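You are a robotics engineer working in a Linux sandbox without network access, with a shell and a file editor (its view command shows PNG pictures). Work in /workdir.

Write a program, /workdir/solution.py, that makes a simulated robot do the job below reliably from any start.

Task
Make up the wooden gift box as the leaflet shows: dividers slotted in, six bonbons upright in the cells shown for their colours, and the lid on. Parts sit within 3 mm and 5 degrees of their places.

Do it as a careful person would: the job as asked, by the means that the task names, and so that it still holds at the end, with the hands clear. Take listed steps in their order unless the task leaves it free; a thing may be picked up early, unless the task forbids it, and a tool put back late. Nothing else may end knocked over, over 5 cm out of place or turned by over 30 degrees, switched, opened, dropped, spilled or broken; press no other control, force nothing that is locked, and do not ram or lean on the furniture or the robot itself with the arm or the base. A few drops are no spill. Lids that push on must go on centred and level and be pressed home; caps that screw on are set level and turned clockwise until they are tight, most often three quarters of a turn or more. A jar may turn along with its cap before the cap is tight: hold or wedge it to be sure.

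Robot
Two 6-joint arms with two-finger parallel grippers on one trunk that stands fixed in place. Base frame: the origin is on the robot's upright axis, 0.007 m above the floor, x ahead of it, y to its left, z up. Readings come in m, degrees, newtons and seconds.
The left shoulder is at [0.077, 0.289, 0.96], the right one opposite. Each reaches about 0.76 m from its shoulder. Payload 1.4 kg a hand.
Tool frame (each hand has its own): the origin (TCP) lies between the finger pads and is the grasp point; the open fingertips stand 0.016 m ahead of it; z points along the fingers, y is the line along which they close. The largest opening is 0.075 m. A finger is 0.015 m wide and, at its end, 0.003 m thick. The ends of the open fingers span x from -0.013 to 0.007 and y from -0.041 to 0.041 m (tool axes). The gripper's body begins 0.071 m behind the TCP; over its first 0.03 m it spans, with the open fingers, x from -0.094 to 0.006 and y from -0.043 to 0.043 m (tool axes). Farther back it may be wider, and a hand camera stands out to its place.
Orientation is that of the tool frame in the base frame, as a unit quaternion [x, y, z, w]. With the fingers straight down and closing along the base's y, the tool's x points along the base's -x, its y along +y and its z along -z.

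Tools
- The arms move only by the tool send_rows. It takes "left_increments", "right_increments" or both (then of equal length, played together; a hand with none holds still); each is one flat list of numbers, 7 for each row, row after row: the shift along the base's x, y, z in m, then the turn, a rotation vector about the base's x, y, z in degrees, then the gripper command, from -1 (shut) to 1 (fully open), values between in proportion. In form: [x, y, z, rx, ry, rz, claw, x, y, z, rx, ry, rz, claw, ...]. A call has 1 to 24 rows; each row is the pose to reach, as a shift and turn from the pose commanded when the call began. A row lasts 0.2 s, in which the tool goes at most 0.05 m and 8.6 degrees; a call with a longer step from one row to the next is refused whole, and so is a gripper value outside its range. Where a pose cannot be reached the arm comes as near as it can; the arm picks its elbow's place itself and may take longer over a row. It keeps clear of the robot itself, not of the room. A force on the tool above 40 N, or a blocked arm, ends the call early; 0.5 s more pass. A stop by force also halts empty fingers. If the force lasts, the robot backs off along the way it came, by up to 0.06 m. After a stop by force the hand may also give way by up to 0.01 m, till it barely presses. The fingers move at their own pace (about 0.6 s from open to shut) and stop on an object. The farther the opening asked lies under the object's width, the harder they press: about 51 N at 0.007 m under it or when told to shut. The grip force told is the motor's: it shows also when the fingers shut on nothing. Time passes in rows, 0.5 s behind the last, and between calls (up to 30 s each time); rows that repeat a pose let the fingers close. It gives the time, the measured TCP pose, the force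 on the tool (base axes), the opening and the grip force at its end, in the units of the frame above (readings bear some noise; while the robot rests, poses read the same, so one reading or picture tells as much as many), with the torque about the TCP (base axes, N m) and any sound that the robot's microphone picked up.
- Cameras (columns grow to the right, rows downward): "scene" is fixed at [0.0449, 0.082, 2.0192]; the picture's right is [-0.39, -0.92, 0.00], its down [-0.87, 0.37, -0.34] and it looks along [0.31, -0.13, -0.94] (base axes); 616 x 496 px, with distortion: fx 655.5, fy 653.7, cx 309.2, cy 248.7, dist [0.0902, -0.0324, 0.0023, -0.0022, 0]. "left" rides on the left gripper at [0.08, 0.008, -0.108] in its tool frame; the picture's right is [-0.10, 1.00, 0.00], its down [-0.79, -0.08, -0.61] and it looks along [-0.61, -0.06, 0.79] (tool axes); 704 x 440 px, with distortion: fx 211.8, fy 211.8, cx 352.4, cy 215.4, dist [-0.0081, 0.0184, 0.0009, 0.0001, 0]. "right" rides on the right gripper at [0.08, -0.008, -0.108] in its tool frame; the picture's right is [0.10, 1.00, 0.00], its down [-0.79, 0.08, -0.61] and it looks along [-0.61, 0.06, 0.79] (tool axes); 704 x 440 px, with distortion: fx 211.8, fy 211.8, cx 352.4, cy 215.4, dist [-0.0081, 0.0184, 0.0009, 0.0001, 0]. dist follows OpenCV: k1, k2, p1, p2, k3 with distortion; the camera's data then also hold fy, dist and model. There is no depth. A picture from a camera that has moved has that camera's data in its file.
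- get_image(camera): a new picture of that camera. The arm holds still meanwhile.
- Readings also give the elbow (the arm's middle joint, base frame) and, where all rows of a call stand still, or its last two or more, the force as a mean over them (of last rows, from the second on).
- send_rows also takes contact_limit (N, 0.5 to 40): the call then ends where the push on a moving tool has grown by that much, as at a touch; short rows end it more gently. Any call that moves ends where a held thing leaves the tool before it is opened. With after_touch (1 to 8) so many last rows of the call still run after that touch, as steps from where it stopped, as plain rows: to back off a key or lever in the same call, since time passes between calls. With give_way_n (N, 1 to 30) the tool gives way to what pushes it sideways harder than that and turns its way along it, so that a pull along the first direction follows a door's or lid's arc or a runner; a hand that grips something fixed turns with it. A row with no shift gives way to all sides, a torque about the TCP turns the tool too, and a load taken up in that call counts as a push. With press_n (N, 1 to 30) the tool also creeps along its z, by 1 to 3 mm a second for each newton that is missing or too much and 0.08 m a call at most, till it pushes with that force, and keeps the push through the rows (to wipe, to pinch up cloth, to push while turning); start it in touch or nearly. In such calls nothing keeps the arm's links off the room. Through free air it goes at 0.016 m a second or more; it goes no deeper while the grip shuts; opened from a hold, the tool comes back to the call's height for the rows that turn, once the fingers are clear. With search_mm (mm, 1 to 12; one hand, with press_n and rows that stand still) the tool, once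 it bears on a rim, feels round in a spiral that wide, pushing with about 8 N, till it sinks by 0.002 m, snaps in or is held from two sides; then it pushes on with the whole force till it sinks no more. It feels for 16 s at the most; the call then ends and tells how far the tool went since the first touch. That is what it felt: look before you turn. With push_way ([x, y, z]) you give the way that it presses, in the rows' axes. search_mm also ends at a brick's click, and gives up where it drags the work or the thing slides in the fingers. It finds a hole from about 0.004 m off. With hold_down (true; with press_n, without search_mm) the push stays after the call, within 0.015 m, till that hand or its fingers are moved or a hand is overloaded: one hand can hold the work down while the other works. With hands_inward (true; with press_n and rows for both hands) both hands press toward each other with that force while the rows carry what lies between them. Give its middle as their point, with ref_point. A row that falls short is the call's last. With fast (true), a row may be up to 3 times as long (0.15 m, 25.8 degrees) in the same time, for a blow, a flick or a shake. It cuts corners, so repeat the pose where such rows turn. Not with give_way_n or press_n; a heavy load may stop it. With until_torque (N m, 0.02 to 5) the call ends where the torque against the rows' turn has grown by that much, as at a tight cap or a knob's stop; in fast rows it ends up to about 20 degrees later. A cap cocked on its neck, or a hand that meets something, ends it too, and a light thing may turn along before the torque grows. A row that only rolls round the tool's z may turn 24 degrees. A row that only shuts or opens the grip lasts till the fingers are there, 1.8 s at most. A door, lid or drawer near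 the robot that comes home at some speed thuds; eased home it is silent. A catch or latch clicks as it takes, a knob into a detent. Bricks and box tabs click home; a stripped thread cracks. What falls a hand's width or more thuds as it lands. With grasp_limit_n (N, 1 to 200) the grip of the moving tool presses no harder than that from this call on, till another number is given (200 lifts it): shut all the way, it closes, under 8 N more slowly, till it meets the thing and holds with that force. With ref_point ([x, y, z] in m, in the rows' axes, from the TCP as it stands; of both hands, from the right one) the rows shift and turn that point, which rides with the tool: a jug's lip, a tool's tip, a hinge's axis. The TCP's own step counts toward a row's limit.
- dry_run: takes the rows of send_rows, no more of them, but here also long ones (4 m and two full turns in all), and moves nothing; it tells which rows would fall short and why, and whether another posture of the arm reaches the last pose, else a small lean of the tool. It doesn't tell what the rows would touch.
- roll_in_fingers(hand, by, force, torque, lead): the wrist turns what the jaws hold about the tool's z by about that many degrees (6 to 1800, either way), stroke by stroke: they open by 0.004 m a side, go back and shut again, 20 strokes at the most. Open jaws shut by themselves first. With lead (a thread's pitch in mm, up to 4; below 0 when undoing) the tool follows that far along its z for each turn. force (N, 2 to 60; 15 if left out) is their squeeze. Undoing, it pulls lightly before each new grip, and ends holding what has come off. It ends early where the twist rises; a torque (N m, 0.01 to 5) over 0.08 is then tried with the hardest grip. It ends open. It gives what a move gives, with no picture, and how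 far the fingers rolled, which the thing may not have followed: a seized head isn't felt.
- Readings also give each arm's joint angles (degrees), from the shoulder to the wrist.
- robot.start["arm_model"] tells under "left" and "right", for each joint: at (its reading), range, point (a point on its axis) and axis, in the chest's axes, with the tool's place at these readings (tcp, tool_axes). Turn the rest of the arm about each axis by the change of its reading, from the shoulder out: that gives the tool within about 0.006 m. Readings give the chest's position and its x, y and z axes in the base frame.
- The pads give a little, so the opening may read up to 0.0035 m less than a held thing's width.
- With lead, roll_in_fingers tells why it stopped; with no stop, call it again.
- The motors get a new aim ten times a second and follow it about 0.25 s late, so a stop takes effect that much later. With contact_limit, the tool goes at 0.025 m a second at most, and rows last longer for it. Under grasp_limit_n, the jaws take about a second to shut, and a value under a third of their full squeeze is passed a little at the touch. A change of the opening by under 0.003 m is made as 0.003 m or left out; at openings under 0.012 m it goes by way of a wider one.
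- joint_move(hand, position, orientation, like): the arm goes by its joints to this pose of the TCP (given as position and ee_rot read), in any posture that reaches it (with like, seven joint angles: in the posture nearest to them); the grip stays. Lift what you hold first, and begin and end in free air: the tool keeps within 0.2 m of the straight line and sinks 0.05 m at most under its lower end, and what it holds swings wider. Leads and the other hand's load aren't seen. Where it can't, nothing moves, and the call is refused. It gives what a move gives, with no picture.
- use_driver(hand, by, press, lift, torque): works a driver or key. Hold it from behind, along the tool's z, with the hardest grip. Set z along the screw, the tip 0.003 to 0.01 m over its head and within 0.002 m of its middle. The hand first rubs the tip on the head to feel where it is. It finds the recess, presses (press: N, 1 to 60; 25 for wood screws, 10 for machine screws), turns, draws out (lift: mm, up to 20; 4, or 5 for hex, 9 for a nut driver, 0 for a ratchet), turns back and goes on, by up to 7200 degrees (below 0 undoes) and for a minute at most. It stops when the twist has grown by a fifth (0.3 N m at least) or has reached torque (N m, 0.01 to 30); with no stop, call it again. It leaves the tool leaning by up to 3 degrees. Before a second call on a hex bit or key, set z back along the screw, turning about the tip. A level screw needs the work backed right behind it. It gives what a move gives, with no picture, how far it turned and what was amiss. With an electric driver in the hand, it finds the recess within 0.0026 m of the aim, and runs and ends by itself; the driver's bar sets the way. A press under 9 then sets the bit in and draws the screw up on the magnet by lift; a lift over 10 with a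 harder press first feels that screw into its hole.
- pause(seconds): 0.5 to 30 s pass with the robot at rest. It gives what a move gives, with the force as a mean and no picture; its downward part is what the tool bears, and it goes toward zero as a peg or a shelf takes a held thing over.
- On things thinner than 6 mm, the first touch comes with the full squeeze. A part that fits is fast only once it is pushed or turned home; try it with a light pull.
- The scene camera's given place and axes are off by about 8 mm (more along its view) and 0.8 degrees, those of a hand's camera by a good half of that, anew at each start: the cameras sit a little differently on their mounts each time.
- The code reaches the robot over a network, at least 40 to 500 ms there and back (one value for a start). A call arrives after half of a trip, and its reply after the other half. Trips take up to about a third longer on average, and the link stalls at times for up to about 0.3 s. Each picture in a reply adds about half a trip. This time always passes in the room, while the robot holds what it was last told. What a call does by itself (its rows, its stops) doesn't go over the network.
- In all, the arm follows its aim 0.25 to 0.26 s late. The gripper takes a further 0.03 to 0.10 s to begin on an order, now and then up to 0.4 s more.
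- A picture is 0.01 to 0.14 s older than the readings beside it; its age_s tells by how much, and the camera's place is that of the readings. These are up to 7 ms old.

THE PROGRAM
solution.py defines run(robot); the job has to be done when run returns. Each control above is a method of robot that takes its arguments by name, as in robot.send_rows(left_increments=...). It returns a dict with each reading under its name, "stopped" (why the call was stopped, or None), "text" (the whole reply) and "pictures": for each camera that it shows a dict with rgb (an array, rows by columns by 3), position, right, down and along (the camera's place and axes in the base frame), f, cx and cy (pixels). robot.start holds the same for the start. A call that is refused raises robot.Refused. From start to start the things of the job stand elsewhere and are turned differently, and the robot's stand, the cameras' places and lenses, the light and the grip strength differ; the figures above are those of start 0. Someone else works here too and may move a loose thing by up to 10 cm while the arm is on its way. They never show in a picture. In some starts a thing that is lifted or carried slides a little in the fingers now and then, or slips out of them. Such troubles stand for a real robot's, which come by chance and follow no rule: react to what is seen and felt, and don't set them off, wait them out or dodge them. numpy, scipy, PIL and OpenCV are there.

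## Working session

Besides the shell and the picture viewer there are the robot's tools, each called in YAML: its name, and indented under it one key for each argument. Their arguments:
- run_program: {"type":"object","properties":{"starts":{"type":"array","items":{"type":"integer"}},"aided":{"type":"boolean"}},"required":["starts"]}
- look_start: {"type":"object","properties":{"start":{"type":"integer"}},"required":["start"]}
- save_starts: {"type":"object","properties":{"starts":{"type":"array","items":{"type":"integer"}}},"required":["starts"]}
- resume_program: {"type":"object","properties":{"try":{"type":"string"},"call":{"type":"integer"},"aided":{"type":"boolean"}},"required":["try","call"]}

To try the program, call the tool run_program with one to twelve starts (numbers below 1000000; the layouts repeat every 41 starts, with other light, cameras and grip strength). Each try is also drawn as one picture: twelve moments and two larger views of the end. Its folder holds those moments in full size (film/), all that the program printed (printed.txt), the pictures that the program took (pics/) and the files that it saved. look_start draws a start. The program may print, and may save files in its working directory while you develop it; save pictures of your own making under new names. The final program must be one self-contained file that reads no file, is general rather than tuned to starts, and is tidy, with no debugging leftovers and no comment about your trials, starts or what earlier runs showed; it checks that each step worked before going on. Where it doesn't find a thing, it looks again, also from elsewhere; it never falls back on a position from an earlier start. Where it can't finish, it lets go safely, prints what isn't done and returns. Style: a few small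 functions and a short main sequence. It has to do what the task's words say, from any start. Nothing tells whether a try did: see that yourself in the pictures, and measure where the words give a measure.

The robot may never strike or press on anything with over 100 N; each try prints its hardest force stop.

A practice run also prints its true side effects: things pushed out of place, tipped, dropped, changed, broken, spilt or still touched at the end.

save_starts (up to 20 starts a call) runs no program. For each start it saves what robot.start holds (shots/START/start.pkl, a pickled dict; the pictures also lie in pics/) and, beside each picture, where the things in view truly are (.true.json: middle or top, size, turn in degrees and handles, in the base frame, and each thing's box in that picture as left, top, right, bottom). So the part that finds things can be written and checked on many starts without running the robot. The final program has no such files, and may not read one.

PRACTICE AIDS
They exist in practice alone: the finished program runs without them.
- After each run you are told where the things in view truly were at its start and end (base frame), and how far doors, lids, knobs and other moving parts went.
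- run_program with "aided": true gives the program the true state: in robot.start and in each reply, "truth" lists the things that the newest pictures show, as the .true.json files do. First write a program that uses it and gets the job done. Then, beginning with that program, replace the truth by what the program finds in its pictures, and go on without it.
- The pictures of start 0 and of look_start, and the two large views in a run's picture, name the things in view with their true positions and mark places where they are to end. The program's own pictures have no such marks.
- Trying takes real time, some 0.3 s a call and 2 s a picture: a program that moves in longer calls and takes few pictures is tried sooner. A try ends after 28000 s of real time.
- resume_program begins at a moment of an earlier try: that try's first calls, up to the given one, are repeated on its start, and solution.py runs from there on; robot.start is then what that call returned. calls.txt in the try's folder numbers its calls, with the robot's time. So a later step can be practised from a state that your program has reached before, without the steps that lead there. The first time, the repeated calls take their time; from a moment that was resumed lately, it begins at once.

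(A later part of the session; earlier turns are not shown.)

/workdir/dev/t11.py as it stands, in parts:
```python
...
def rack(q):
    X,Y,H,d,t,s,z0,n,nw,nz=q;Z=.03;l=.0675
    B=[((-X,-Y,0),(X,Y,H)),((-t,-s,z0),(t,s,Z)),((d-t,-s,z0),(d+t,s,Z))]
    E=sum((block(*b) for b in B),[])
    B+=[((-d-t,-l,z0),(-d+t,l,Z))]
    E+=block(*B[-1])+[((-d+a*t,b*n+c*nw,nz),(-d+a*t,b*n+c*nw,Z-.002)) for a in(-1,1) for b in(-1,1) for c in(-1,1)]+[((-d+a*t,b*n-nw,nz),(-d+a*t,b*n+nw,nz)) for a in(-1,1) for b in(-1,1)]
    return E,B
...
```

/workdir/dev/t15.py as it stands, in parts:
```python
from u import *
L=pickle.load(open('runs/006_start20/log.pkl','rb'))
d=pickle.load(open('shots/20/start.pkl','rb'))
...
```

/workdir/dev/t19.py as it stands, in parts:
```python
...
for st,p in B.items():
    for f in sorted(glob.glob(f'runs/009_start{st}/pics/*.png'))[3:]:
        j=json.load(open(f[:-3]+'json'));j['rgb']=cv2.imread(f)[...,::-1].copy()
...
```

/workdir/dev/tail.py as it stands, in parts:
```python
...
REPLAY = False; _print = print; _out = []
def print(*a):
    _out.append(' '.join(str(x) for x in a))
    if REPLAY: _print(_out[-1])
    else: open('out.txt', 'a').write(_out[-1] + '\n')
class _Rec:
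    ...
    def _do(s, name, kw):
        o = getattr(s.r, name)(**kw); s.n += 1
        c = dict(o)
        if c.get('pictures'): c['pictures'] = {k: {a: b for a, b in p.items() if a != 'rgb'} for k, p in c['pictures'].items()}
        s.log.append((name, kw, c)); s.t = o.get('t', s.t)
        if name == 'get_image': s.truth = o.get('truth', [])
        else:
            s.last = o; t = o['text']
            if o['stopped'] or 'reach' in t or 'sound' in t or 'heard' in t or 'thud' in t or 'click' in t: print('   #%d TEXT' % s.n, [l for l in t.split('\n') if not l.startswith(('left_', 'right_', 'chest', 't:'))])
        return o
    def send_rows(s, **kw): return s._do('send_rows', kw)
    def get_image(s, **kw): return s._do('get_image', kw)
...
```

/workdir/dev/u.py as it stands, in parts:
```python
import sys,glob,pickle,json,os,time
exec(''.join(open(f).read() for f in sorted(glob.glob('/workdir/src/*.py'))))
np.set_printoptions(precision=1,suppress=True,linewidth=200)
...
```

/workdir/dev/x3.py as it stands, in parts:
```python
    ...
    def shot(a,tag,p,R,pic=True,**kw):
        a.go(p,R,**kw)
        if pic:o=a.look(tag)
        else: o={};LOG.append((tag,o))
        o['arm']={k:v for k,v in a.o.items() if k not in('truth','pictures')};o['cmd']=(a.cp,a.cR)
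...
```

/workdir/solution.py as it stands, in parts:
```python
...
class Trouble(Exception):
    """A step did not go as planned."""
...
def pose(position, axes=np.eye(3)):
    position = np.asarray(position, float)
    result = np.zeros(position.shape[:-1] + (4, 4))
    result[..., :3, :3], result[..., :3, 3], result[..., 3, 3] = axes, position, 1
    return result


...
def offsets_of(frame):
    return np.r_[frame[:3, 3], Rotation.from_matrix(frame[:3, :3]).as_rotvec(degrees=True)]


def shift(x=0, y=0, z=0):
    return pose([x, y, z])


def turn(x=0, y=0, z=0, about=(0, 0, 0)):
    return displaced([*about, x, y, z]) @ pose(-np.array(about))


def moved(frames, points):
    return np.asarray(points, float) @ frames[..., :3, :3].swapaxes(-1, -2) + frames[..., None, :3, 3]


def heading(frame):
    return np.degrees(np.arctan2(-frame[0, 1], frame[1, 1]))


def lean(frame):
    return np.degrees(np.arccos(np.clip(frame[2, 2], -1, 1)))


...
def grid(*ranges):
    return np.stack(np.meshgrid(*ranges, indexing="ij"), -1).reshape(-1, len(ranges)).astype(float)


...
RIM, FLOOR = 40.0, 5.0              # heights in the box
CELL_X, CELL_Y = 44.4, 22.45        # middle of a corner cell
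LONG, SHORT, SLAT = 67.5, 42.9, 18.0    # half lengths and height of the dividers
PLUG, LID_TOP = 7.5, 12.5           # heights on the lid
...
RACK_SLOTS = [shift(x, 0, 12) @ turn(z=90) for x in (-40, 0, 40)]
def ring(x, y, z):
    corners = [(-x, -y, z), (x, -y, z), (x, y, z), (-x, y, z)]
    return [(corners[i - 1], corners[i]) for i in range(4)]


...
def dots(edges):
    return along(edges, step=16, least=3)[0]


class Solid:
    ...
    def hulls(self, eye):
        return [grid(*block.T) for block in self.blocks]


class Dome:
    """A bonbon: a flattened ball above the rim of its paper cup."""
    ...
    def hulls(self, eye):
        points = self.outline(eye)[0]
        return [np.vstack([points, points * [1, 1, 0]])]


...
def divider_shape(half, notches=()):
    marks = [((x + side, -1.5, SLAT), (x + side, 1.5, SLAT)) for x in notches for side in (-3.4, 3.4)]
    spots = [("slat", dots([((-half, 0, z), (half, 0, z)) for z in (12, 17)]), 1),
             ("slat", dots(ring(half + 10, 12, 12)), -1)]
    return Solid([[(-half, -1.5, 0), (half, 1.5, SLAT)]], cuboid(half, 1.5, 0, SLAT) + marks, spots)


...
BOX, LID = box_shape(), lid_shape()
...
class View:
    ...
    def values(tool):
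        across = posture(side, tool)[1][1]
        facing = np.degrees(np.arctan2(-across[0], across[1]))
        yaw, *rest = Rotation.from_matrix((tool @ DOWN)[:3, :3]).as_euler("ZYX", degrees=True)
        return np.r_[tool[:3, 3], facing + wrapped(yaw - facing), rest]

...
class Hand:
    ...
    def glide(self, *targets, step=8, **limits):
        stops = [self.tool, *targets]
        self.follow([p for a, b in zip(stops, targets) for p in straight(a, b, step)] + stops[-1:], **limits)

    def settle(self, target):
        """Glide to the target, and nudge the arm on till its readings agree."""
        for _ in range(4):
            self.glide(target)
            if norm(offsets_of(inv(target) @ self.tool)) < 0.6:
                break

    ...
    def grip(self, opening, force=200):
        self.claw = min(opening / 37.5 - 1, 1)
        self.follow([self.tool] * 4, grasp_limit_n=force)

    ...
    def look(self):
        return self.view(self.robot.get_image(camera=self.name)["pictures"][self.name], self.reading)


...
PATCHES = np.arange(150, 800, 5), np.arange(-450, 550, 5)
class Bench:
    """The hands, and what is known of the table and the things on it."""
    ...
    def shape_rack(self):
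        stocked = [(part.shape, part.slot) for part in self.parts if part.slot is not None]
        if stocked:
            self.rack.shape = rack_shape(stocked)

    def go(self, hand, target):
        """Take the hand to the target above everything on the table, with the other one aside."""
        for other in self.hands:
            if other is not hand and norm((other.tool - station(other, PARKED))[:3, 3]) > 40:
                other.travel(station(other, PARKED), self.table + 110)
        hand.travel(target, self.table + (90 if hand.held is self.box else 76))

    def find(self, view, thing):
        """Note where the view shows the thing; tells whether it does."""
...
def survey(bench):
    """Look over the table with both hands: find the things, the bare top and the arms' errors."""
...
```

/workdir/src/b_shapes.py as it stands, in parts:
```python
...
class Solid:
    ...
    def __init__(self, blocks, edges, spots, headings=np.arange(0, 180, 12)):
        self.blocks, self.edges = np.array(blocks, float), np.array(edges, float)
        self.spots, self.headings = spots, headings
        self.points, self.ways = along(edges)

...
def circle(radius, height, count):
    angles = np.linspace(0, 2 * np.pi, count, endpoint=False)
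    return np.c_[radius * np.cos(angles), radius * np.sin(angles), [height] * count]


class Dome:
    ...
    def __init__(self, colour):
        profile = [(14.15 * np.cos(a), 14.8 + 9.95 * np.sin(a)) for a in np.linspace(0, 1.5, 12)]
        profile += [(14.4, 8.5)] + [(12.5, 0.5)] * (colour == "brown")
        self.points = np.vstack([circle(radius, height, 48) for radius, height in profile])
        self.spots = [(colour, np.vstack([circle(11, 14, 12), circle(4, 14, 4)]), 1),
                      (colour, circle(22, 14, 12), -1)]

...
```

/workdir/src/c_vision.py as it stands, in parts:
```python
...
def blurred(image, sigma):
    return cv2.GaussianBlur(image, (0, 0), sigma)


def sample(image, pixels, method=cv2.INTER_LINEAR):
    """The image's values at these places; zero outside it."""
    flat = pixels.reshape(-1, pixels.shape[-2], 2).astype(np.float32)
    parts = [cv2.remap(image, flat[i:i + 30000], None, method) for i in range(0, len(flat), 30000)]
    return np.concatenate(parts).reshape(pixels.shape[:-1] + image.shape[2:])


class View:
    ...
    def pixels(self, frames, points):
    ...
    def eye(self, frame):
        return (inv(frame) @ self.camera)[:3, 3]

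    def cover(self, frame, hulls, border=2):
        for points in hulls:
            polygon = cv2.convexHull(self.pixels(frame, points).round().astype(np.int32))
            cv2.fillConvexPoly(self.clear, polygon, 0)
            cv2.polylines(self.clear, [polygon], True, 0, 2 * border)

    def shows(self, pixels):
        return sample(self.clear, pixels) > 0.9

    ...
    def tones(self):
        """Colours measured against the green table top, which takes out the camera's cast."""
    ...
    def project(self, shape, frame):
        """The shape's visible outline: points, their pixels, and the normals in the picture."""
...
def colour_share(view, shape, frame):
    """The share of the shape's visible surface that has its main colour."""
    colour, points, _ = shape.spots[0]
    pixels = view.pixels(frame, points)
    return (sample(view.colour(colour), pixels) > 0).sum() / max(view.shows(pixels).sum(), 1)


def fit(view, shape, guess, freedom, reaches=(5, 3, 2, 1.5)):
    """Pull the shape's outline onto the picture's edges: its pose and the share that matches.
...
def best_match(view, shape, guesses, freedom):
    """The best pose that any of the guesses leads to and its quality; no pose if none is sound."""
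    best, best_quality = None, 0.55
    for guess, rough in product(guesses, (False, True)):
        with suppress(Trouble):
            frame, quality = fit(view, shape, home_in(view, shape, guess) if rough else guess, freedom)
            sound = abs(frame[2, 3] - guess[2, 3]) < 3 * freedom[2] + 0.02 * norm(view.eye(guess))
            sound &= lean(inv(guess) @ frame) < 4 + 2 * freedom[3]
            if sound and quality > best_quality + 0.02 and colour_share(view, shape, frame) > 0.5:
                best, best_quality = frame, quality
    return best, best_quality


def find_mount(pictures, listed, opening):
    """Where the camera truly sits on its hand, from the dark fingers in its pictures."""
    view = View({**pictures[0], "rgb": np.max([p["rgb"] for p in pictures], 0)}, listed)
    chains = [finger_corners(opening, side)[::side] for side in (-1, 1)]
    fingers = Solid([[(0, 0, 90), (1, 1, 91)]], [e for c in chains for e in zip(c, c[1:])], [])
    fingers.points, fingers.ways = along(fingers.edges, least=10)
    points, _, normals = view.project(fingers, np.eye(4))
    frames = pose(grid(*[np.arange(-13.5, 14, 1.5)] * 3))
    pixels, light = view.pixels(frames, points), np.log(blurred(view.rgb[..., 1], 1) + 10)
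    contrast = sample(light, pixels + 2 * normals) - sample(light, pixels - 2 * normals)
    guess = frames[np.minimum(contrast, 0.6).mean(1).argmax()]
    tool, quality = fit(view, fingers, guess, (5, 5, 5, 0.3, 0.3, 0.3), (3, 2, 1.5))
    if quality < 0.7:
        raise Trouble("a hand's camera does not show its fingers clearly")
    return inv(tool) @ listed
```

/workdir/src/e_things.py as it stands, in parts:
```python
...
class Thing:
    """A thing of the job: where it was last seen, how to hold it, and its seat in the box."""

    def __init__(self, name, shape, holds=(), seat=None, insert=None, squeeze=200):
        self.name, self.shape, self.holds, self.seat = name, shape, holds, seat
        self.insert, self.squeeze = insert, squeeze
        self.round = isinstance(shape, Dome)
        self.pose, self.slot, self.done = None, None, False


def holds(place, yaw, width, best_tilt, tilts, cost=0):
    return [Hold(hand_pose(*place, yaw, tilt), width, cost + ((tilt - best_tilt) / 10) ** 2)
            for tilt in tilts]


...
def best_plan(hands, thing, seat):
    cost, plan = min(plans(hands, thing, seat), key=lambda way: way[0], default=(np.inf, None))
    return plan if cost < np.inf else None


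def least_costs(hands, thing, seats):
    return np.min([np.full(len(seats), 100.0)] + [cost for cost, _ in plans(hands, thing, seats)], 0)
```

View /workdir/tmp/a.png

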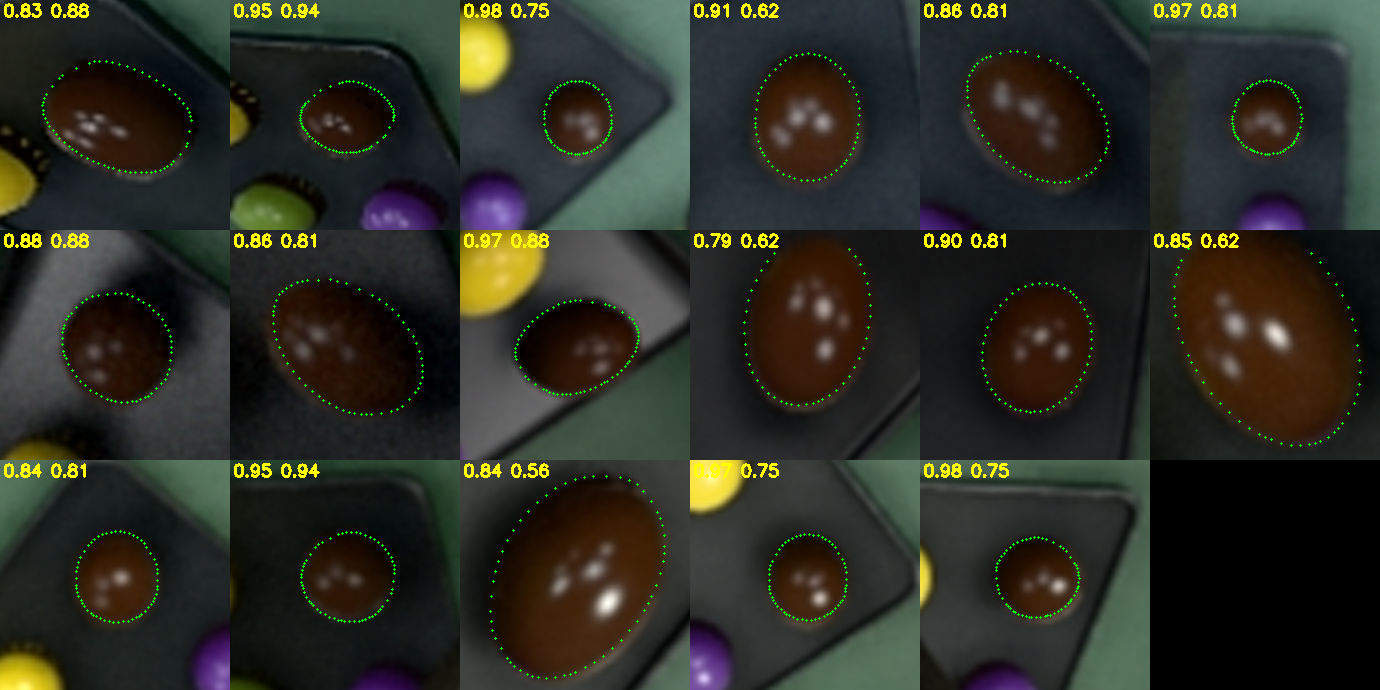

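```bash
cd /workdir && sed -i 's/colour_share(view, shape, frame) > 0.5/colour_share(view, shape, frame) > 0.4/' src/c_vision.py && python3 - <<'E'
s=open('src/e_things.py').read()
s=s.replace("seat=None, insert=None, squeeze=200):","seat=None, insert=None, squeeze=200, play=(3,) * 6):").replace("self.insert, self.squeeze = insert, squeeze","self.insert, self.squeeze, self.play = insert, squeeze, play")
open('src/e_things.py','w').write(s)
E
cat > src/g_steps.py <<'E'
# ------------------------------------------------------------------------------------- steps

ROUGHLY = (2.5, 2.5, 2.5, 2, 2, 2)
CLOSELY = (0.8, 0.8, 0.8, 1.5, 1.5, 1)
EXACTLY = (0.7, 0.6, 1, 1.5, 1, 0.5)


def check_grasp(hand, view):
    """Note how the held thing now lies in the fingers, and mark what it hides in the view."""
    thing = hand.held
    frame, quality = fit(view, thing.shape, hand.tool @ hand.grasp, thing.play, (3, 2, 1.5))
    if colour_share(view, thing.shape, frame) < 0.3:
        raise Trouble(f"the {thing.name} is not in the hand")
    hand.grasp = inv(hand.tool) @ frame
    view.cover(frame, thing.shape.hulls(view.eye(frame)))


def observe(bench, hand, goal):
    view, before = hand.look(), goal.pose
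    if hand.held:
        check_grasp(hand, view)
    if not bench.find(view, goal):
        raise Trouble(f"the {goal.name} is not where it was")
    if norm(offsets_of(inv(before) @ goal.pose)) > 25:
        raise Trouble(f"the {goal.name} has been moved")


def steer(bench, hand, goal, offset, tolerance):
    """Bring what the hand holds, or is about to hold, to this offset from the goal."""
    for _ in range(10):
        hand.settle(goal.pose @ offset @ inv(hand.grasp))
        observe(bench, hand, goal)
        if (abs(offsets_of(inv(goal.pose @ offset) @ hand.tool @ hand.grasp)) < tolerance).all():
            return
    raise Trouble(f"the hand does not come into line with the {goal.name}")


def pick(bench, thing, plan):
    hand, above = plan.hand, shift(z=22) @ plan.facing
    hand.grasp = inv(plan.hold.tool)
    bench.go(hand, thing.pose @ above @ plan.hold.tool)
    hand.grip(plan.hold.width + 20)
    steer(bench, hand, thing, above, ROUGHLY)
    steer(bench, hand, thing, plan.facing, CLOSELY)
    hand.grasp = inv(hand.tool) @ thing.pose @ plan.facing
    hand.grip(0, thing.squeeze)
    hand.held = thing
    hand.glide(shift(z=16) @ hand.tool, step=5)
    check_grasp(hand, hand.look())


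def let_go(hand, gap):
    thing, hand.held = hand.held, None
    thing.pose, thing.slot = hand.tool @ hand.grasp, None
    hand.grip(hand.opening + gap, thing.squeeze)
    hand.glide(shift(z=40) @ hand.tool)


def slanted(seat, reach, inward, height, slant):
    """A pose over the seat with the edge that lies `reach` toward the camera hanging lowest."""
    return seat @ shift(inward, 0, height) @ turn(y=-slant, about=(-reach, 0, 0))


def lead(bench, hand, *offsets, step=3):
    hand.glide(*[bench.box.pose @ offset @ inv(hand.grasp) for offset in offsets], step=step)


def insert_long(bench, hand, seat):
    """Hook one end into its groove, draw it to the groove's back, and swing the other end in."""
    rim = RIM - FLOOR
    steer(bench, hand, bench.box, slanted(seat, LONG, 1.4, rim + 3, 4), EXACTLY)
    steer(bench, hand, bench.box, slanted(seat, LONG, 1.4, rim - 6, 4), ROUGHLY)
    lead(bench, hand, slanted(seat, LONG, -3, rim - 6, 4), slanted(seat, LONG, -6, rim - 7, 0))
    observe(bench, hand, bench.box)
    lead(bench, hand, shift(z=12) @ seat)
    observe(bench, hand, bench.box)
    lead(bench, hand, shift(z=-1.5) @ seat)
    observe(bench, hand, bench.box)
    let_go(hand, 14)


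def insert_short(bench, hand, seat):
    """Slip the divider between the walls end first, then set its notch over the long one's."""
    rim = RIM - FLOOR
    steer(bench, hand, bench.box, slanted(seat, SHORT, 2.5, rim + 3, 6), CLOSELY)
    lead(bench, hand, slanted(seat, SHORT, 2.5, rim - 5, 6), slanted(seat, SHORT, -3, rim - 5, 6),
         slanted(seat, SHORT, -6, rim - 6, 0))
    observe(bench, hand, bench.box)
    steer(bench, hand, bench.box, shift(z=SLAT + 3) @ seat, EXACTLY)
    lead(bench, hand, shift(z=8) @ seat)
    observe(bench, hand, bench.box)
    lead(bench, hand, shift(z=-1.5) @ seat)
    observe(bench, hand, bench.box)
    let_go(hand, 14)


def insert_bonbon(bench, hand, seat):
    steer(bench, hand, bench.box, shift(z=28) @ seat, CLOSELY)
    lead(bench, hand, shift(z=4) @ seat, step=5)
    observe(bench, hand, bench.box)
    lead(bench, hand, seat)
    observe(bench, hand, bench.box)
    let_go(hand, 4)


def insert_lid(bench, hand, seat):
    steer(bench, hand, bench.box, slanted(seat, 64, 2.5, PLUG + 3, 4), CLOSELY)
    lead(bench, hand, slanted(seat, 64, 2.5, 1.5, 4), slanted(seat, 64, -3, 1.5, 4),
         slanted(seat, 64, -6, -1, 0))
    observe(bench, hand, bench.box)
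    lead(bench, hand, shift(z=-1.5) @ seat)
    observe(bench, hand, bench.box)
    let_go(hand, 20)


def best_place(bench):
    """The free place for the box from which the remaining parts are put in most easily."""
    box = bench.box
    patches = grid(*PATCHES, [bench.table]).reshape(len(PATCHES[0]), -1, 3)
    under_box = (abs(moved(inv(box.pose), patches)[..., :2]) < (82, 60)).all(-1)
    room = 5 * cv2.distanceTransform(np.uint8(bench.bare | under_box), cv2.DIST_L2, 5)
    middles = patches[::2, ::2][room[::2, ::2] > 60]
    places = np.concatenate([pose(middles) @ turn(z=angle) for angle in range(0, 360, 15)])
    rims = moved(places, dots(ring(72, 50, 0)))[..., :2] - patches[0, 0, :2]
    gaps = sample(room, rims[..., ::-1] / 5).min(1)
    places, gaps = np.concatenate([[box.pose], places[gaps > 12]]), np.r_[99, gaps[gaps > 12]]
    costs = sum(least_costs(bench.hands, part, places @ part.seat) * (0.3 if part.round else 1)
                for part in bench.parts if not part.done and part.pose is not None)
    costs += np.maximum(30 - gaps, 0) / 6 + norm(places[:, :2, 3] - box.pose[:2, 3], axis=1) / 200
    costs[1:] += 3 + least_costs(bench.hands, box, places[1:]) / 10
    return places[costs.argmin()] if costs.argmin() else None


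def move_box(bench):
    place = best_place(bench)
    if place is None:
        return
    plan = best_plan(bench.hands, bench.box, place)
    hand, place = plan.hand, place @ plan.seat
    pick(bench, bench.box, plan)
    bench.go(hand, shift(z=10) @ place @ inv(hand.grasp))
    check_grasp(hand, hand.look())
    hand.glide(shift(z=-1) @ place @ inv(hand.grasp), step=3)
    let_go(hand, 14)
    bench.box.pose = bench.box.pose @ inv(plan.facing)
    observe(bench, hand, bench.box)


def put_in(bench, part):
    plan = best_plan(bench.hands, part, bench.box.pose @ part.seat)
    hand, seat = plan.hand, part.seat @ plan.seat
    pick(bench, part, plan)
    part.slot = None
    bench.shape_rack()
    bench.go(hand, bench.box.pose @ shift(z=RIM + 12 - seat[2, 3]) @ seat @ inv(hand.grasp))
    observe(bench, hand, bench.box)
    part.insert(bench, hand, seat)
    part.done = True
    inspect(bench, hand, part)


def inspect(bench, hand, part):
    view = hand.look()
    bench.find(view, bench.box)
    frame, quality = fit(view, part.shape, bench.box.pose @ part.seat, (2, 2, 2, 1, 1, 1))
    print(part.name, offsets_of(inv(bench.box.pose @ part.seat) @ frame), quality)


E
cat > src/h_main.py <<'E'
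# --------------------------------------------------------------------------------------- job

def leaflet():
    """The parts in the order and at the places that the leaflet shows."""
    slat_play, tilts = (1, 0.3, 1, 1, 1.5, 0.5), range(10, 41, 5)
    parts = [Thing("long divider", divider_shape(LONG, (-CELL_X / 2, CELL_X / 2)),
                   holds((0, 0, 8.5), 0, 3, 18, range(0, 41, 5)), shift(z=FLOOR), insert_long, play=slat_play)]
    parts += [Thing("short divider", divider_shape(SHORT), holds((15, 0, 8.5), 0, 3, 20, tilts),
                    shift(x, 0, FLOOR) @ turn(z=90), insert_short, play=slat_play)
              for x in (-CELL_X / 2, CELL_X / 2)]
    for part, slot in zip(parts, RACK_SLOTS):
        part.slot = slot
    for y, row in ((CELL_Y, ("green", "brown", "pink")), (-CELL_Y, ("orange", "white", "purple"))):
        parts += [Thing(colour + " bonbon", Dome(colour), holds((0, 0, 10), 0, 28, 22, tilts),
                        shift(x, y, FLOOR), insert_bonbon, squeeze=4, play=(2, 0.5, 2, 0.1, 5, 0.1))
                  for x, colour in zip((CELL_X, 0, -CELL_X), row)]
    grips = holds((0, 0, 16), 0, 13.2, 25, range(15, 46, 5))
    return parts + [Thing("lid", LID, grips, shift(z=RIM - PLUG), insert_lid)]


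def run(robot):
    bench = Bench(robot, leaflet())
    survey(bench)
    for part in bench.parts[:3]:
        part.pose = bench.rack.pose @ part.slot
    move_box(bench)
    for part in bench.parts:
        put_in(bench, part)
E
cat >> dev/tail.py <<'E'
def _tp(t): return pose(np.array(t['centre']) * 1e3) @ turn(z=t['yaw'])
def _true(name, near):
    c = [t for t in REC.truth if name in t['name'] and (name != 'box' or t['name'] == 'wooden gift box')]
    return min(c, key=lambda t: norm(_tp(t)[:3, 3] - near[:3, 3])) if c else None
def _wrap(name, before=None, after=None):
    if name not in globals(): return
    f = globals()[name]
    def g(*a, **k):
        if before: before(*a, **k)
        r = f(*a, **k)
        if after: after(r, *a, **k)
        return r
    globals()[name] = g
_Q = {}
def _inbox(bench, thing, frame):
    b, p = _true('box', bench.box.pose), _true(thing.name, frame)
    if not (b and p): return ''
    B = _tp(b) @ shift(z=-20); B = B @ turn(z=180 * round(heading(inv(B) @ bench.box.pose) / 180))
    h = 12.5 if thing.round else 14 if thing.name == 'lid' else 9
    return 'true %s tilt %s' % (moved(inv(B @ _Q.get('seat', thing.seat)), [_tp(p)[:3, 3]])[0] - [0, 0, h], p['tilt'])
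def _obs(r, bench, hand, goal, *a, **k):
    f = hand.tool @ hand.grasp
    q = lambda t: '%.2f' % max([x[1] for x in _Q.get(id(t.shape), [(0, 0)])])
    F = np.array(REC.last[hand.name + '_wrist_force']).round().astype(int)
    if hand.held and goal is bench.box:
        print('  #%d' % REC.n, offsets_of(inv(goal.pose @ _Q['seat']) @ f), _inbox(bench, hand.held, f), 'q', q(goal), q(hand.held), 'slid', offsets_of(_Q['hold'] @ hand.grasp), 'F', F, 'w %.1f' % hand.opening)
    else: print('  #%d' % REC.n, goal.name, offsets_of(inv(goal.pose @ _Q['facing']) @ f), 'q', q(goal), 'F', F, 'z %.1f' % (goal.pose[2, 3] - bench.table))
def _pick(bench, thing, plan):
    _Q.update(facing=plan.facing, hold=plan.hold.tool, seat=plan.seat if thing.seat is None else thing.seat @ plan.seat)
    print(' PICK #%d' % REC.n, thing.name, plan.hand.name, 'at', thing.pose[:3, 3], 'tilt %.0f yaw %.0f' % (180 - lean(plan.hold.tool), heading(thing.pose @ plan.facing @ plan.hold.tool)), 'to yaw %.0f' % heading(bench.box.pose @ _Q['seat'] @ plan.hold.tool))
def _fit(r, view, shape, *a, **k):
    if _Q.get('view') is not view:
        for key in [key for key in _Q if isinstance(key, int)]: del _Q[key]
    _Q['view'] = view; _Q.setdefault(id(shape), []).append(r)
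    if REPLAY: FITS.setdefault(view.picture['n'], [view]).append((shape, *r))
FITS = {}
_wrap('observe', after=_obs); _wrap('pick', before=_pick); _wrap('fit', after=_fit)
_wrap('best_place', after=lambda r, b, *a: print(' PLACE', offsets_of(b.box.pose), '->', None if r is None else offsets_of(r)))
_wrap('survey', after=lambda r, b, *a: print(' SURVEY #%d table %.1f' % (REC.n, b.table), [h.errors for h in b.hands], 'missing', [p.name for p in b.parts if p.pose is None and p.slot is None]))
_wrap('inspect', after=lambda r, b, h, p: print(' INSPECT #%d' % REC.n, p.name, r, _inbox(b, p, b.box.pose @ p.seat)))
E
cat > dev/mk.sh <<'E'
cd /workdir; cat src/*.py $1 dev/tail.py > solution.py; python3 -c "import solution"
E
cat > dev/rp.py <<'E'
"""replay: python3 dev/rp.py RUN [own] [n n n ...] -> sheet of the fits in those calls"""
import sys,glob,pickle,json,os,cv2,numpy as np
def load(run,own=True,quiet=True):
    d=glob.glob(f'/workdir/runs/*{run}')[0];G={}
    src=open(d+'/solution.py').read() if own else ''.join(open(f).read() for f in sorted(glob.glob('/workdir/src/*.py'))+['/workdir/dev/tail.py'])
    exec(compile(src,'sol','exec'),G);G['REPLAY']=True
    if quiet: G['_print']=lambda *a:0
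    start,log=pickle.load(open(d+'/log.pkl','rb'));files=[f for f in sorted(glob.glob(d+'/pics/*.png'),key=lambda f:int(os.path.basename(f).split('_')[0])) if '/000_' not in f]
    idx={i+1:f for i,f in zip([i for i,l in enumerate(log) if l[0]=='get_image'],files)}
    class R:
        Refused=RuntimeError;n=0;stop=1e9
        def do(s,name,kw):
            if s.n>=min(len(log),s.stop) or log[s.n][0]!=name: raise SystemExit
            o=dict(log[s.n][2]);s.n+=1
            if name=='get_image': o['pictures']={k:{**p,'n':s.n,'rgb':cv2.imread(idx[s.n])[...,::-1].copy()} for k,p in o['pictures'].items()}
            return o
        def send_rows(s,**kw): return s.do('send_rows',kw)
        def get_image(s,**kw): return s.do('get_image',kw)
        def pause(s,**kw): return s.do('pause',kw)
    r=R();r.start=start;r.log=log;r.idx=idx;return G,r
def play(G,r,stop=1e9):
    r.stop=stop
    try: G['run'](r)
    except SystemExit: pass
def show(G,r,ns,k=2,box=(182,20,522,270),cols=2):
    ims=[]
    for n in ns:
        n=min([m for m in r.idx if m>=n] or [max(r.idx)])
        im=cv2.resize(cv2.imread(r.idx[n]),None,fx=k,fy=k,interpolation=cv2.INTER_CUBIC);txt=str(n)
        if n in G['FITS'] and not os.environ.get('RAW'):
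            v,*F=G['FITS'][n];best={}
            for s,T,q in F:
                if q>best.get(id(s),(0,0,-1))[2]: best[id(s)]=(s,T,q)
            for (s,T,q),col in zip(best.values(),[(0,255,0),(255,0,255),(255,255,0),(0,255,255)]*9):
                txt+=' %.2f'%q
                try:
                    for u in v.project(s,T)[1]: cv2.circle(im,tuple(int(round(a)) for a in (u+.5)*k-.5),int(k>=3),col,-1)
                except Exception: pass
        im=im[int(box[1]*k):int(box[3]*k),int(box[0]*k):int(box[2]*k)].copy();cv2.putText(im,txt,(3,16),0,.55,(0,255,255),2);ims.append(im)
    while len(ims)%cols: ims.append(ims[0]*0)
    cv2.imwrite('/workdir/tmp/a.png',np.vstack([np.hstack(ims[i:i+cols]) for i in range(0,len(ims),cols)]))
if __name__=='__main__':
    G,r=load(sys.argv[1],not os.environ.get('NEW'),not os.environ.get('NEW'));ns=[int(a) for a in sys.argv[2:]]
    if not os.environ.get('RAW'): play(G,r,max(ns)+4 if ns else 1e9)
    if ns: show(G,r,ns,*eval(os.environ.get('V','()')))
E
sh dev/mk.sh
```

```text
(no output)
```

run_program:
  starts: [5,20]
  aided: true

```text
start 5: the program ran to its end; ended at 82 s after 27 calls; force stops 0; side effects: none; picture: runs/010_start5/film.png
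truly, at the start (base frame, m): wooden gift box middle [0.311, 0.053, 0.766], turned -44.0 degrees; long divider middle [0.338, 0.277, 0.767], turned -18.0 degrees; short divider middle [0.326, 0.239, 0.767], turned -18.0 degrees; short divider middle [0.313, 0.201, 0.767], turned -18.0 degrees; brown bonbon middle [0.31, -0.164, 0.763], turned 97.0 degrees; purple bonbon middle [0.368, -0.157, 0.763], turned 97.0 degrees; green bonbon middle [0.375, -0.214, 0.763], turned 97.0 degrees; orange bonbon middle [0.425, -0.149, 0.763], turned 97.0 degrees; pink bonbon middle [0.432, -0.207, 0.763], turned 97.0 degrees; white bonbon middle [0.49, -0.199, 0.763], turned 97.0 degrees; gift box lid middle [0.493, 0.142, 0.76], turned 110.0 degrees; yellow bonbon middle [0.317, -0.221, 0.763], turned 97.0 degrees; slat rack middle [0.326, 0.239, 0.755], turned -108.0 degrees; bonbon dish middle [0.4, -0.182, 0.75], turned -83.0 degrees; blue bonbon middle [0.483, -0.142, 0.763], turned 97.0 degrees
truly, at the end (base frame, m): wooden gift box middle [0.311, 0.053, 0.766], turned -44.0 degrees; long divider middle [0.338, 0.277, 0.767], turned -18.0 degrees; short divider middle [0.326, 0.239, 0.767], turned -18.0 degrees; short divider middle [0.313, 0.201, 0.767], turned -18.0 degrees; brown bonbon middle [0.31, -0.164, 0.763], turned 97.0 degrees; purple bonbon middle [0.368, -0.157, 0.763], turned 97.0 degrees; green bonbon middle [0.375, -0.214, 0.763], turned 97.0 degrees; orange bonbon middle [0.425, -0.149, 0.763], turned 97.0 degrees; pink bonbon middle [0.432, -0.207, 0.763], turned 97.0 degrees; white bonbon middle [0.49, -0.199, 0.763], turned 97.0 degrees; gift box lid middle [0.493, 0.142, 0.76], turned 110.0 degrees; slat rack middle [0.326, 0.239, 0.755],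 turned -108.0 degrees; yellow bonbon middle [0.317, -0.221, 0.763], turned 97.0 degrees; bonbon dish middle [0.4, -0.182, 0.75], turned -83.0 degrees; blue bonbon middle [0.483, -0.142, 0.763], turned 97.0 degrees; price rail middle [0.569, 0.586, 0.772], turned 2.0 degrees
)
  File "solution.py", line 781, in observe
    raise Trouble(f"the {goal.name} is not where it was")
<run_path>.Trouble: the long divider is not where it was

END calls 27 pics 11 t 81.5 cpu 12

start 20: the program ran to its end; ended at 96 s after 40 calls; force stops 0; side effects: gift long is still touched; picture: runs/010_start20/film.png
truly, at the start (base frame, m): wooden gift box middle [0.475, 0.004, 0.756], turned 104.0 degrees; long divider middle [0.372, 0.235, 0.757], turned -3.0 degrees; short divider middle [0.37, 0.195, 0.757], turned -3.0 degrees; short divider middle [0.368, 0.155, 0.757], turned -3.0 degrees; brown bonbon middle [0.289, -0.163, 0.753], turned 98.0 degrees; purple bonbon middle [0.347, -0.155, 0.753], turned 98.0 degrees; green bonbon middle [0.355, -0.212, 0.753], turned 98.0 degrees; orange bonbon middle [0.404, -0.147, 0.753], turned 98.0 degrees; pink bonbon middle [0.412, -0.204, 0.753], turned 98.0 degrees; white bonbon middle [0.47, -0.196, 0.753], turned 98.0 degrees; gift box lid middle [0.512, 0.187, 0.75], turned -100.0 degrees; yellow bonbon middle [0.297, -0.22, 0.753], turned 98.0 degrees; bonbon dish middle [0.379, -0.18, 0.74], turned -82.0 degrees; blue bonbon middle [0.461, -0.139, 0.753], turned 98.0 degrees; slat rack middle [0.37, 0.195, 0.745], turned -93.0 degrees
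truly, at the end (base frame, m): wooden gift box middle [0.475, 0.004, 0.756], turned 104.0 degrees; long divider middle [0.475, 0.004, 0.799], turned -76.0 degrees; short divider middle [0.37, 0.195, 0.757], turned -3.0 degrees; short divider middle [0.367, 0.156, 0.757], turned -3.0 degrees; brown bonbon middle [0.289, -0.163, 0.753], turned 98.0 degrees; purple bonbon middle [0.347, -0.155, 0.753], turned 98.0 degrees; green bonbon middle [0.355, -0.212, 0.753], turned 98.0 degrees; orange bonbon middle [0.404, -0.147, 0.753], turned 98.0 degrees; pink bonbon middle [0.412, -0.204, 0.753], turned 98.0 degrees; white bonbon middle [0.47, -0.196, 0.753], turned 98.0 degrees; gift box lid middle [0.512, 0.187, 0.75], turned -100.0 degrees; blue bonbon middle [0.461, -0.139, 0.753], turned 98.0 degrees; bonbon dish middle [0.379, -0.18, 0.74], turned -82.0 degrees; slat rack middle [0.37, 0.195, 0.745], turned -93.0 degrees; gift box leaflet middle [0.738, 0.072, 0.869], turned -87.0 degrees; yellow bonbon middle [0.297, -0.22, 0.753], turned 98.0 degrees
f(*a, **k)
  File "solution.py", line 781, in observe
    raise Trouble(f"the {goal.name} is not where it was")
<run_path>.Trouble: the box is not where it was

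END calls 40 pics 14 t 96.1 cpu 14
```

```bash
cd /workdir; cat > dev/o <<'E'
#!/bin/sh
grep -v '^    [^#]\|^  File\|^$\|^Traceback' /workdir/runs/*$1/out.txt | sed 's/  */ /g; s/\[ /[/g; s/\. /.0 /g; s/ \]/]/g'
E
chmod +x dev/o; dev/o 010_start5; dev/o 010_start20; python3 dev/rp.py 010_start5 27; cp tmp/a.png tmp/b.png;  python3 dev/rp.py 010_start20 27 34 40; python3 - <<'E'
import cv2,numpy as np
a,b=cv2.imread('/workdir/tmp/a.png'),cv2.imread('/workdir/tmp/b.png');a[500:,680:]=b[:,:680];cv2.imwrite('/workdir/tmp/a.png',a)
E
```

```text
 SURVEY #22 table 736.3 [array([0.3, 2.5, -1.3, -0.3, 1.6, -0.5]), array([0.5, 0.7, 0.5, -3.3, -0.5, -3.2])] missing []
 PLACE [316.8 51.2 736.4 0.0 0.0 135.9] -> None
 PICK #22 long divider left at [342.9 277.3 751.2] tilt 20 yaw -18 to yaw -44
<run_path>.Trouble: the long divider is not where it was
END calls 27 pics 11 t 81.5 cpu 12
 SURVEY #22 table 729.2 [array([0.3, 1.1, -0.0 , -0.2, -1.2, 0.8]), array([-0.1, 0.7, 0.3, 0.5, -1.6, 1.8])] missing []
 PLACE [472.2 -2.1 729.8 0.0 0.0 102.8] -> None
 PICK #22 long divider left at [372.1 232.0 741.4] tilt 20 yaw -4 to yaw -77
 #30 long divider [2.1 -1.0 20.1 0.5 -0.6 -0.0] q 0.81 F [0 0 -1] z 13.8
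 #34 long divider [0.2 0.5 0.1 -0.6 0.1 0.1] q 0.82 F [0 -1 0] z 13.5
<run_path>.Trouble: the box is not where it was
END calls 40 pics 14 t 96.1 cpu 14
```

View /workdir/tmp/a.png

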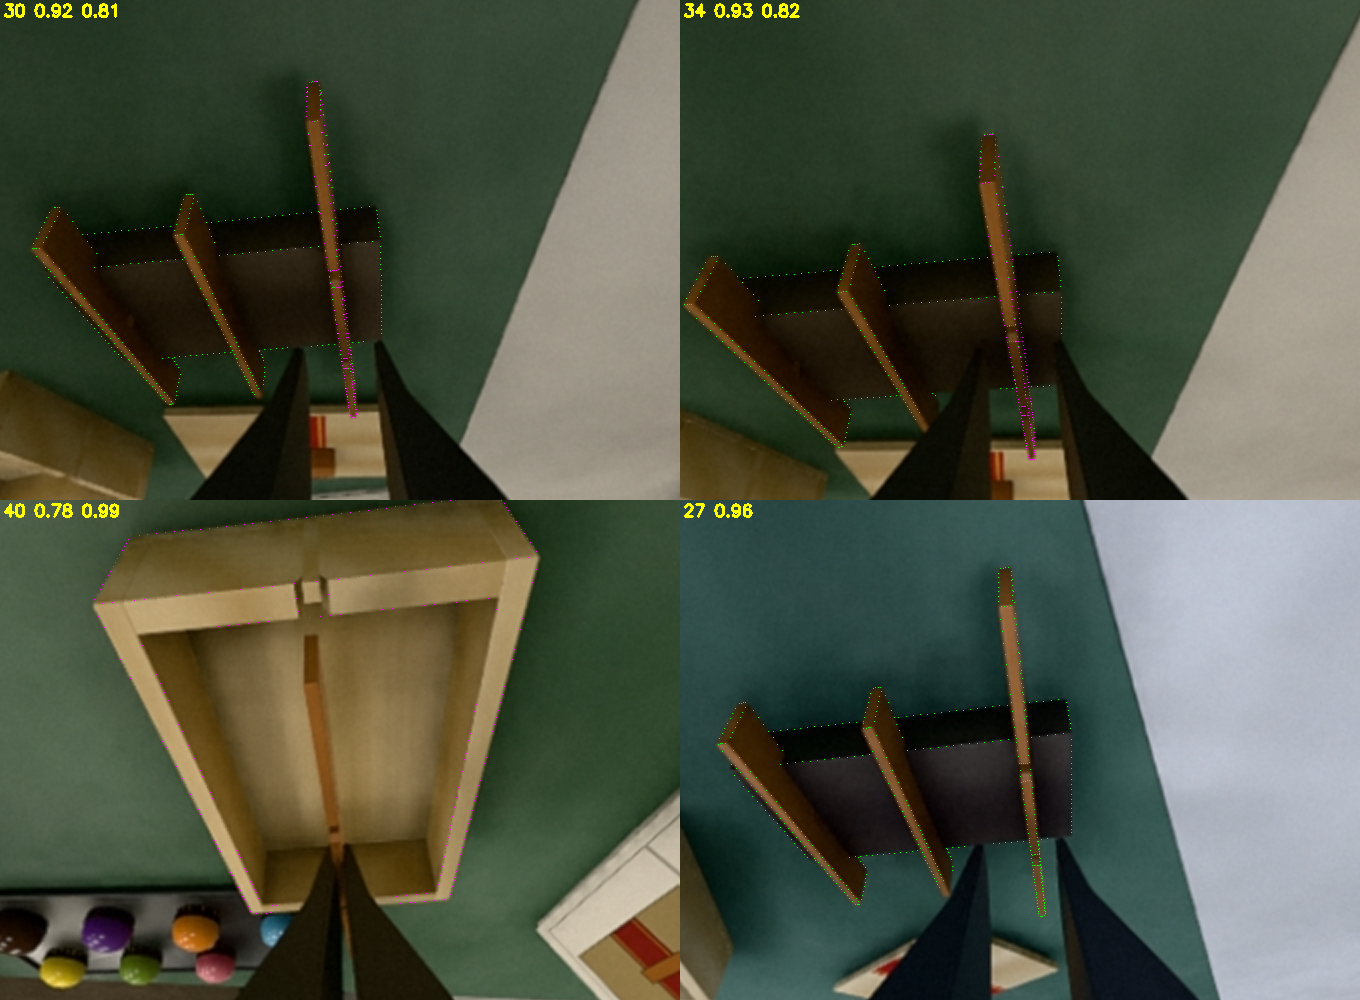

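```bash
cd /workdir && cat > dev/t20.py <<'E'
from rp import *
np.set_printoptions(precision=2,suppress=True)
for run in('010_start5','010_start20'):
    G,r=load(run);play(G,r)
    for n,(v,*F) in G['FITS'].items():
        best={}
        for s,T,q in F:
            if q>max(.8,best.get(id(s),(0,0,-1))[2]) and s.spots and s.spots[0][0] in('wood','slat'): best[id(s)]=(s,T,q)
        l=np.log(G['blurred'](v.rgb,1)[50,50]+12);t=np.array([(l[0]+l[1])/2,l[0]-l[1],l[1]-l[2]])-v.tones[50,50]
        f=lambda a:' '.join('%5.2f'%x for x in a)
        print(n,'table',f(t),*['| %s %s (%.1f)'%(s.spots[0][0],f(np.median(G['sample'](v.tones,v.pixels(T,s.spots[0][1]))[v.shows(v.pixels(T,s.spots[0][1]))],0)),G['colour_share'](v,s,T)) for s,T,q in best.values()])
E
python3 dev/t20.py
```

```text
3 table  4.45 -0.34  0.05 | slat   nan   nan   nan (0.0)
14 table  4.59 -0.28  0.08 | wood   nan   nan   nan (0.0) | slat   nan   nan   nan (0.0)
5 table  4.30 -0.40  0.06 | slat  0.25  0.72  0.33 (0.4) | wood  0.79  0.49  0.14 (1.0)
7 table  4.46 -0.38  0.06 | wood  0.77  0.46  0.14 (1.0)
9 table  4.27 -0.43  0.06 | wood  0.96  0.52  0.14 (0.0)
11 table  4.08 -0.46  0.05 | slat  0.50  0.80  0.40 (0.1)
16 table  4.53 -0.29  0.09 | wood  0.68  0.40  0.14 (1.0)
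18 table  4.47 -0.32  0.09 | wood  0.76  0.43  0.13 (1.0)
20 table  4.36 -0.35  0.09 | wood  0.99  0.44  0.08 (0.4) | wood  0.83  0.45  0.12 (1.0)
22 table  4.26 -0.37  0.08 | wood  1.05  0.46  0.09 (0.1) | slat  0.17  0.77  0.53 (0.6) | wood  0.97  0.47  0.11 (0.5)
27 table  4.20 -0.43  0.05 | slat  0.37  0.79  0.46 (0.3)
3 table  4.42 -0.22  0.27 | slat   nan   nan   nan (0.0) | wood   nan   nan   nan (0.0)
14 table  4.57 -0.22  0.23
5 table  4.36 -0.26  0.31 | wood  0.71  0.40  0.03 (0.7) | slat  0.37  0.64  0.36 (0.9) | wood  0.78  0.42  0.08 (0.6)
7 table  4.29 -0.25  0.30 | wood  0.77  0.38  0.03 (0.8) | wood  0.76  0.41  0.07 (0.8)
9 table  4.26 -0.26  0.30 | wood  0.80  0.39  0.02 (0.5) | slat  0.39  0.66  0.44 (1.0) | wood  0.77  0.42  0.06 (0.6)
11 table  4.25 -0.27  0.30 | slat  0.30  0.63  0.34 (1.0) | wood  0.83  0.42  0.06 (0.6)
16 table  4.52 -0.24  0.25
18 table  4.43 -0.25  0.26 | wood  0.79  0.36  0.03 (0.4) | slat -0.03  0.64  0.54 (0.9) | wood  0.70  0.38  0.07 (0.9)
20 table  4.52 -0.25  0.25 | wood  0.70  0.36  0.05 (1.0)
22 table  4.36 -0.25  0.26 | wood  0.81  0.37  0.06 (0.7) | slat -0.05  0.64  0.59 (0.9) | wood  0.78  0.38  0.08 (0.7)
30 table  4.13 -0.28  0.32 | slat  0.25  0.70  0.48 (0.9) | slat  0.33  0.70  0.48 (1.0)
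34 table  4.17 -0.28  0.32 | slat  0.08  0.71  0.51 (0.9) | slat  0.07  0.71  0.55 (1.0)
37 table  4.16 -0.28  0.32 | slat   nan   nan   nan (6.0)
40 table  4.23 -0.30  0.36 | wood  0.90  0.45 -0.02 (0.0)
numpy/_core/fromnumeric.py:3860: RuntimeWarning: Mean of empty slice.
  return _methods._mean(a, axis=axis, dtype=dtype,
numpy/_core/_methods.py:136: RuntimeWarning: invalid value encountered in divide
  ret = um.true_divide(
```

```bash
cd /workdir && cat > dev/ed.py <<'E'
def sub(f,*pairs):
    p='/workdir/'+(f if '/' in f else 'src/'+[x for x in __import__('os').listdir('/workdir/src') if x.startswith(f+'_')][0]);s=open(p).read()
    for a,b in zip(pairs[::2],pairs[1::2]):
        if isinstance(a,tuple):
            i=s.index(a[0]);j=s.index(a[1],i+1) if a[1] else len(s);s=s[:i]+b+s[j:]
        else:
            assert a in s,a
            s=s.replace(a,b)
    open(p,'w').write(s)
E
cd dev; python3 - <<'E'
from ed import sub
sub('c',('    @cached_property\n    def tones','    def colour('),'''    @cached_property
    def tones(self):
        return np.minimum(tones_of(self.rgb) - self.cast, np.float32([9, 1.5, 1.2]))

''','class View:','''def tones_of(rgb):
    red, green, blue = cv2.split(np.log(blurred(np.float32(rgb), 1) + 12))
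    return np.dstack([(red + green) / 2, red - green, green - blue])


def table_tone(pictures):
    """How this camera shows the green table top; other colours are measured against it."""
    some = np.vstack([tones_of(picture["rgb"])[::3, ::3].reshape(-1, 3) for picture in pictures])
    some = some[(some[:, 0] > 3.7) & (some[:, 2] > -0.1) & (some[:, 2] < 0.5)]
    return np.median(some[some[:, 1] < np.percentile(some[:, 1], 4) + 0.14], 0)


class View:''','''    def __init__(self, picture, camera):
        self.picture, self.camera = picture, camera''','''    def __init__(self, picture, camera, cast=0):
        self.picture, self.camera, self.cast = picture, camera, cast''',
"            if sound and quality > best_quality + 0.02 and colour_share(view, shape, frame) > 0.4:",
"""            sound &= colour_share(view, shape, frame) > 0.4 or quality > 0.8 and isinstance(shape, Solid)
            if sound and quality > best_quality + 0.02:""")
sub('d',"View(picture, tool @ self.mount)","View(picture, tool @ self.mount, self.cast)","self.errors, self.claw = np.zeros(6), 1.0","self.errors, self.cast, self.claw = np.zeros(6), 0, 1.0")
sub('f',"        hand.mount = find_mount([shot[2] for shot in shots if shot[0] is hand], hand.mount, hand.opening)",
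"""        pictures = [shot[2] for shot in shots if shot[0] is hand]
        hand.mount, hand.cast = find_mount(pictures, hand.mount, hand.opening), table_tone(pictures)""")
sub('b','"wood": ((0.35, 0.40, 0.30), (0.9, 0.16, 0.32))','"wood": ((0.55, 0.40, 0.24), (1.0, 0.16, 0.34))','"slat": ((-0.1, 0.66, 0.65), (0.8, 0.18, 0.60))','"slat": ((0.0, 0.68, 0.58), (0.9, 0.20, 0.60))','(0.7, 0.13, 0.14)','(0.8, 0.16, 0.15)')
E
sh mk.sh
```

```text
(no output)
```

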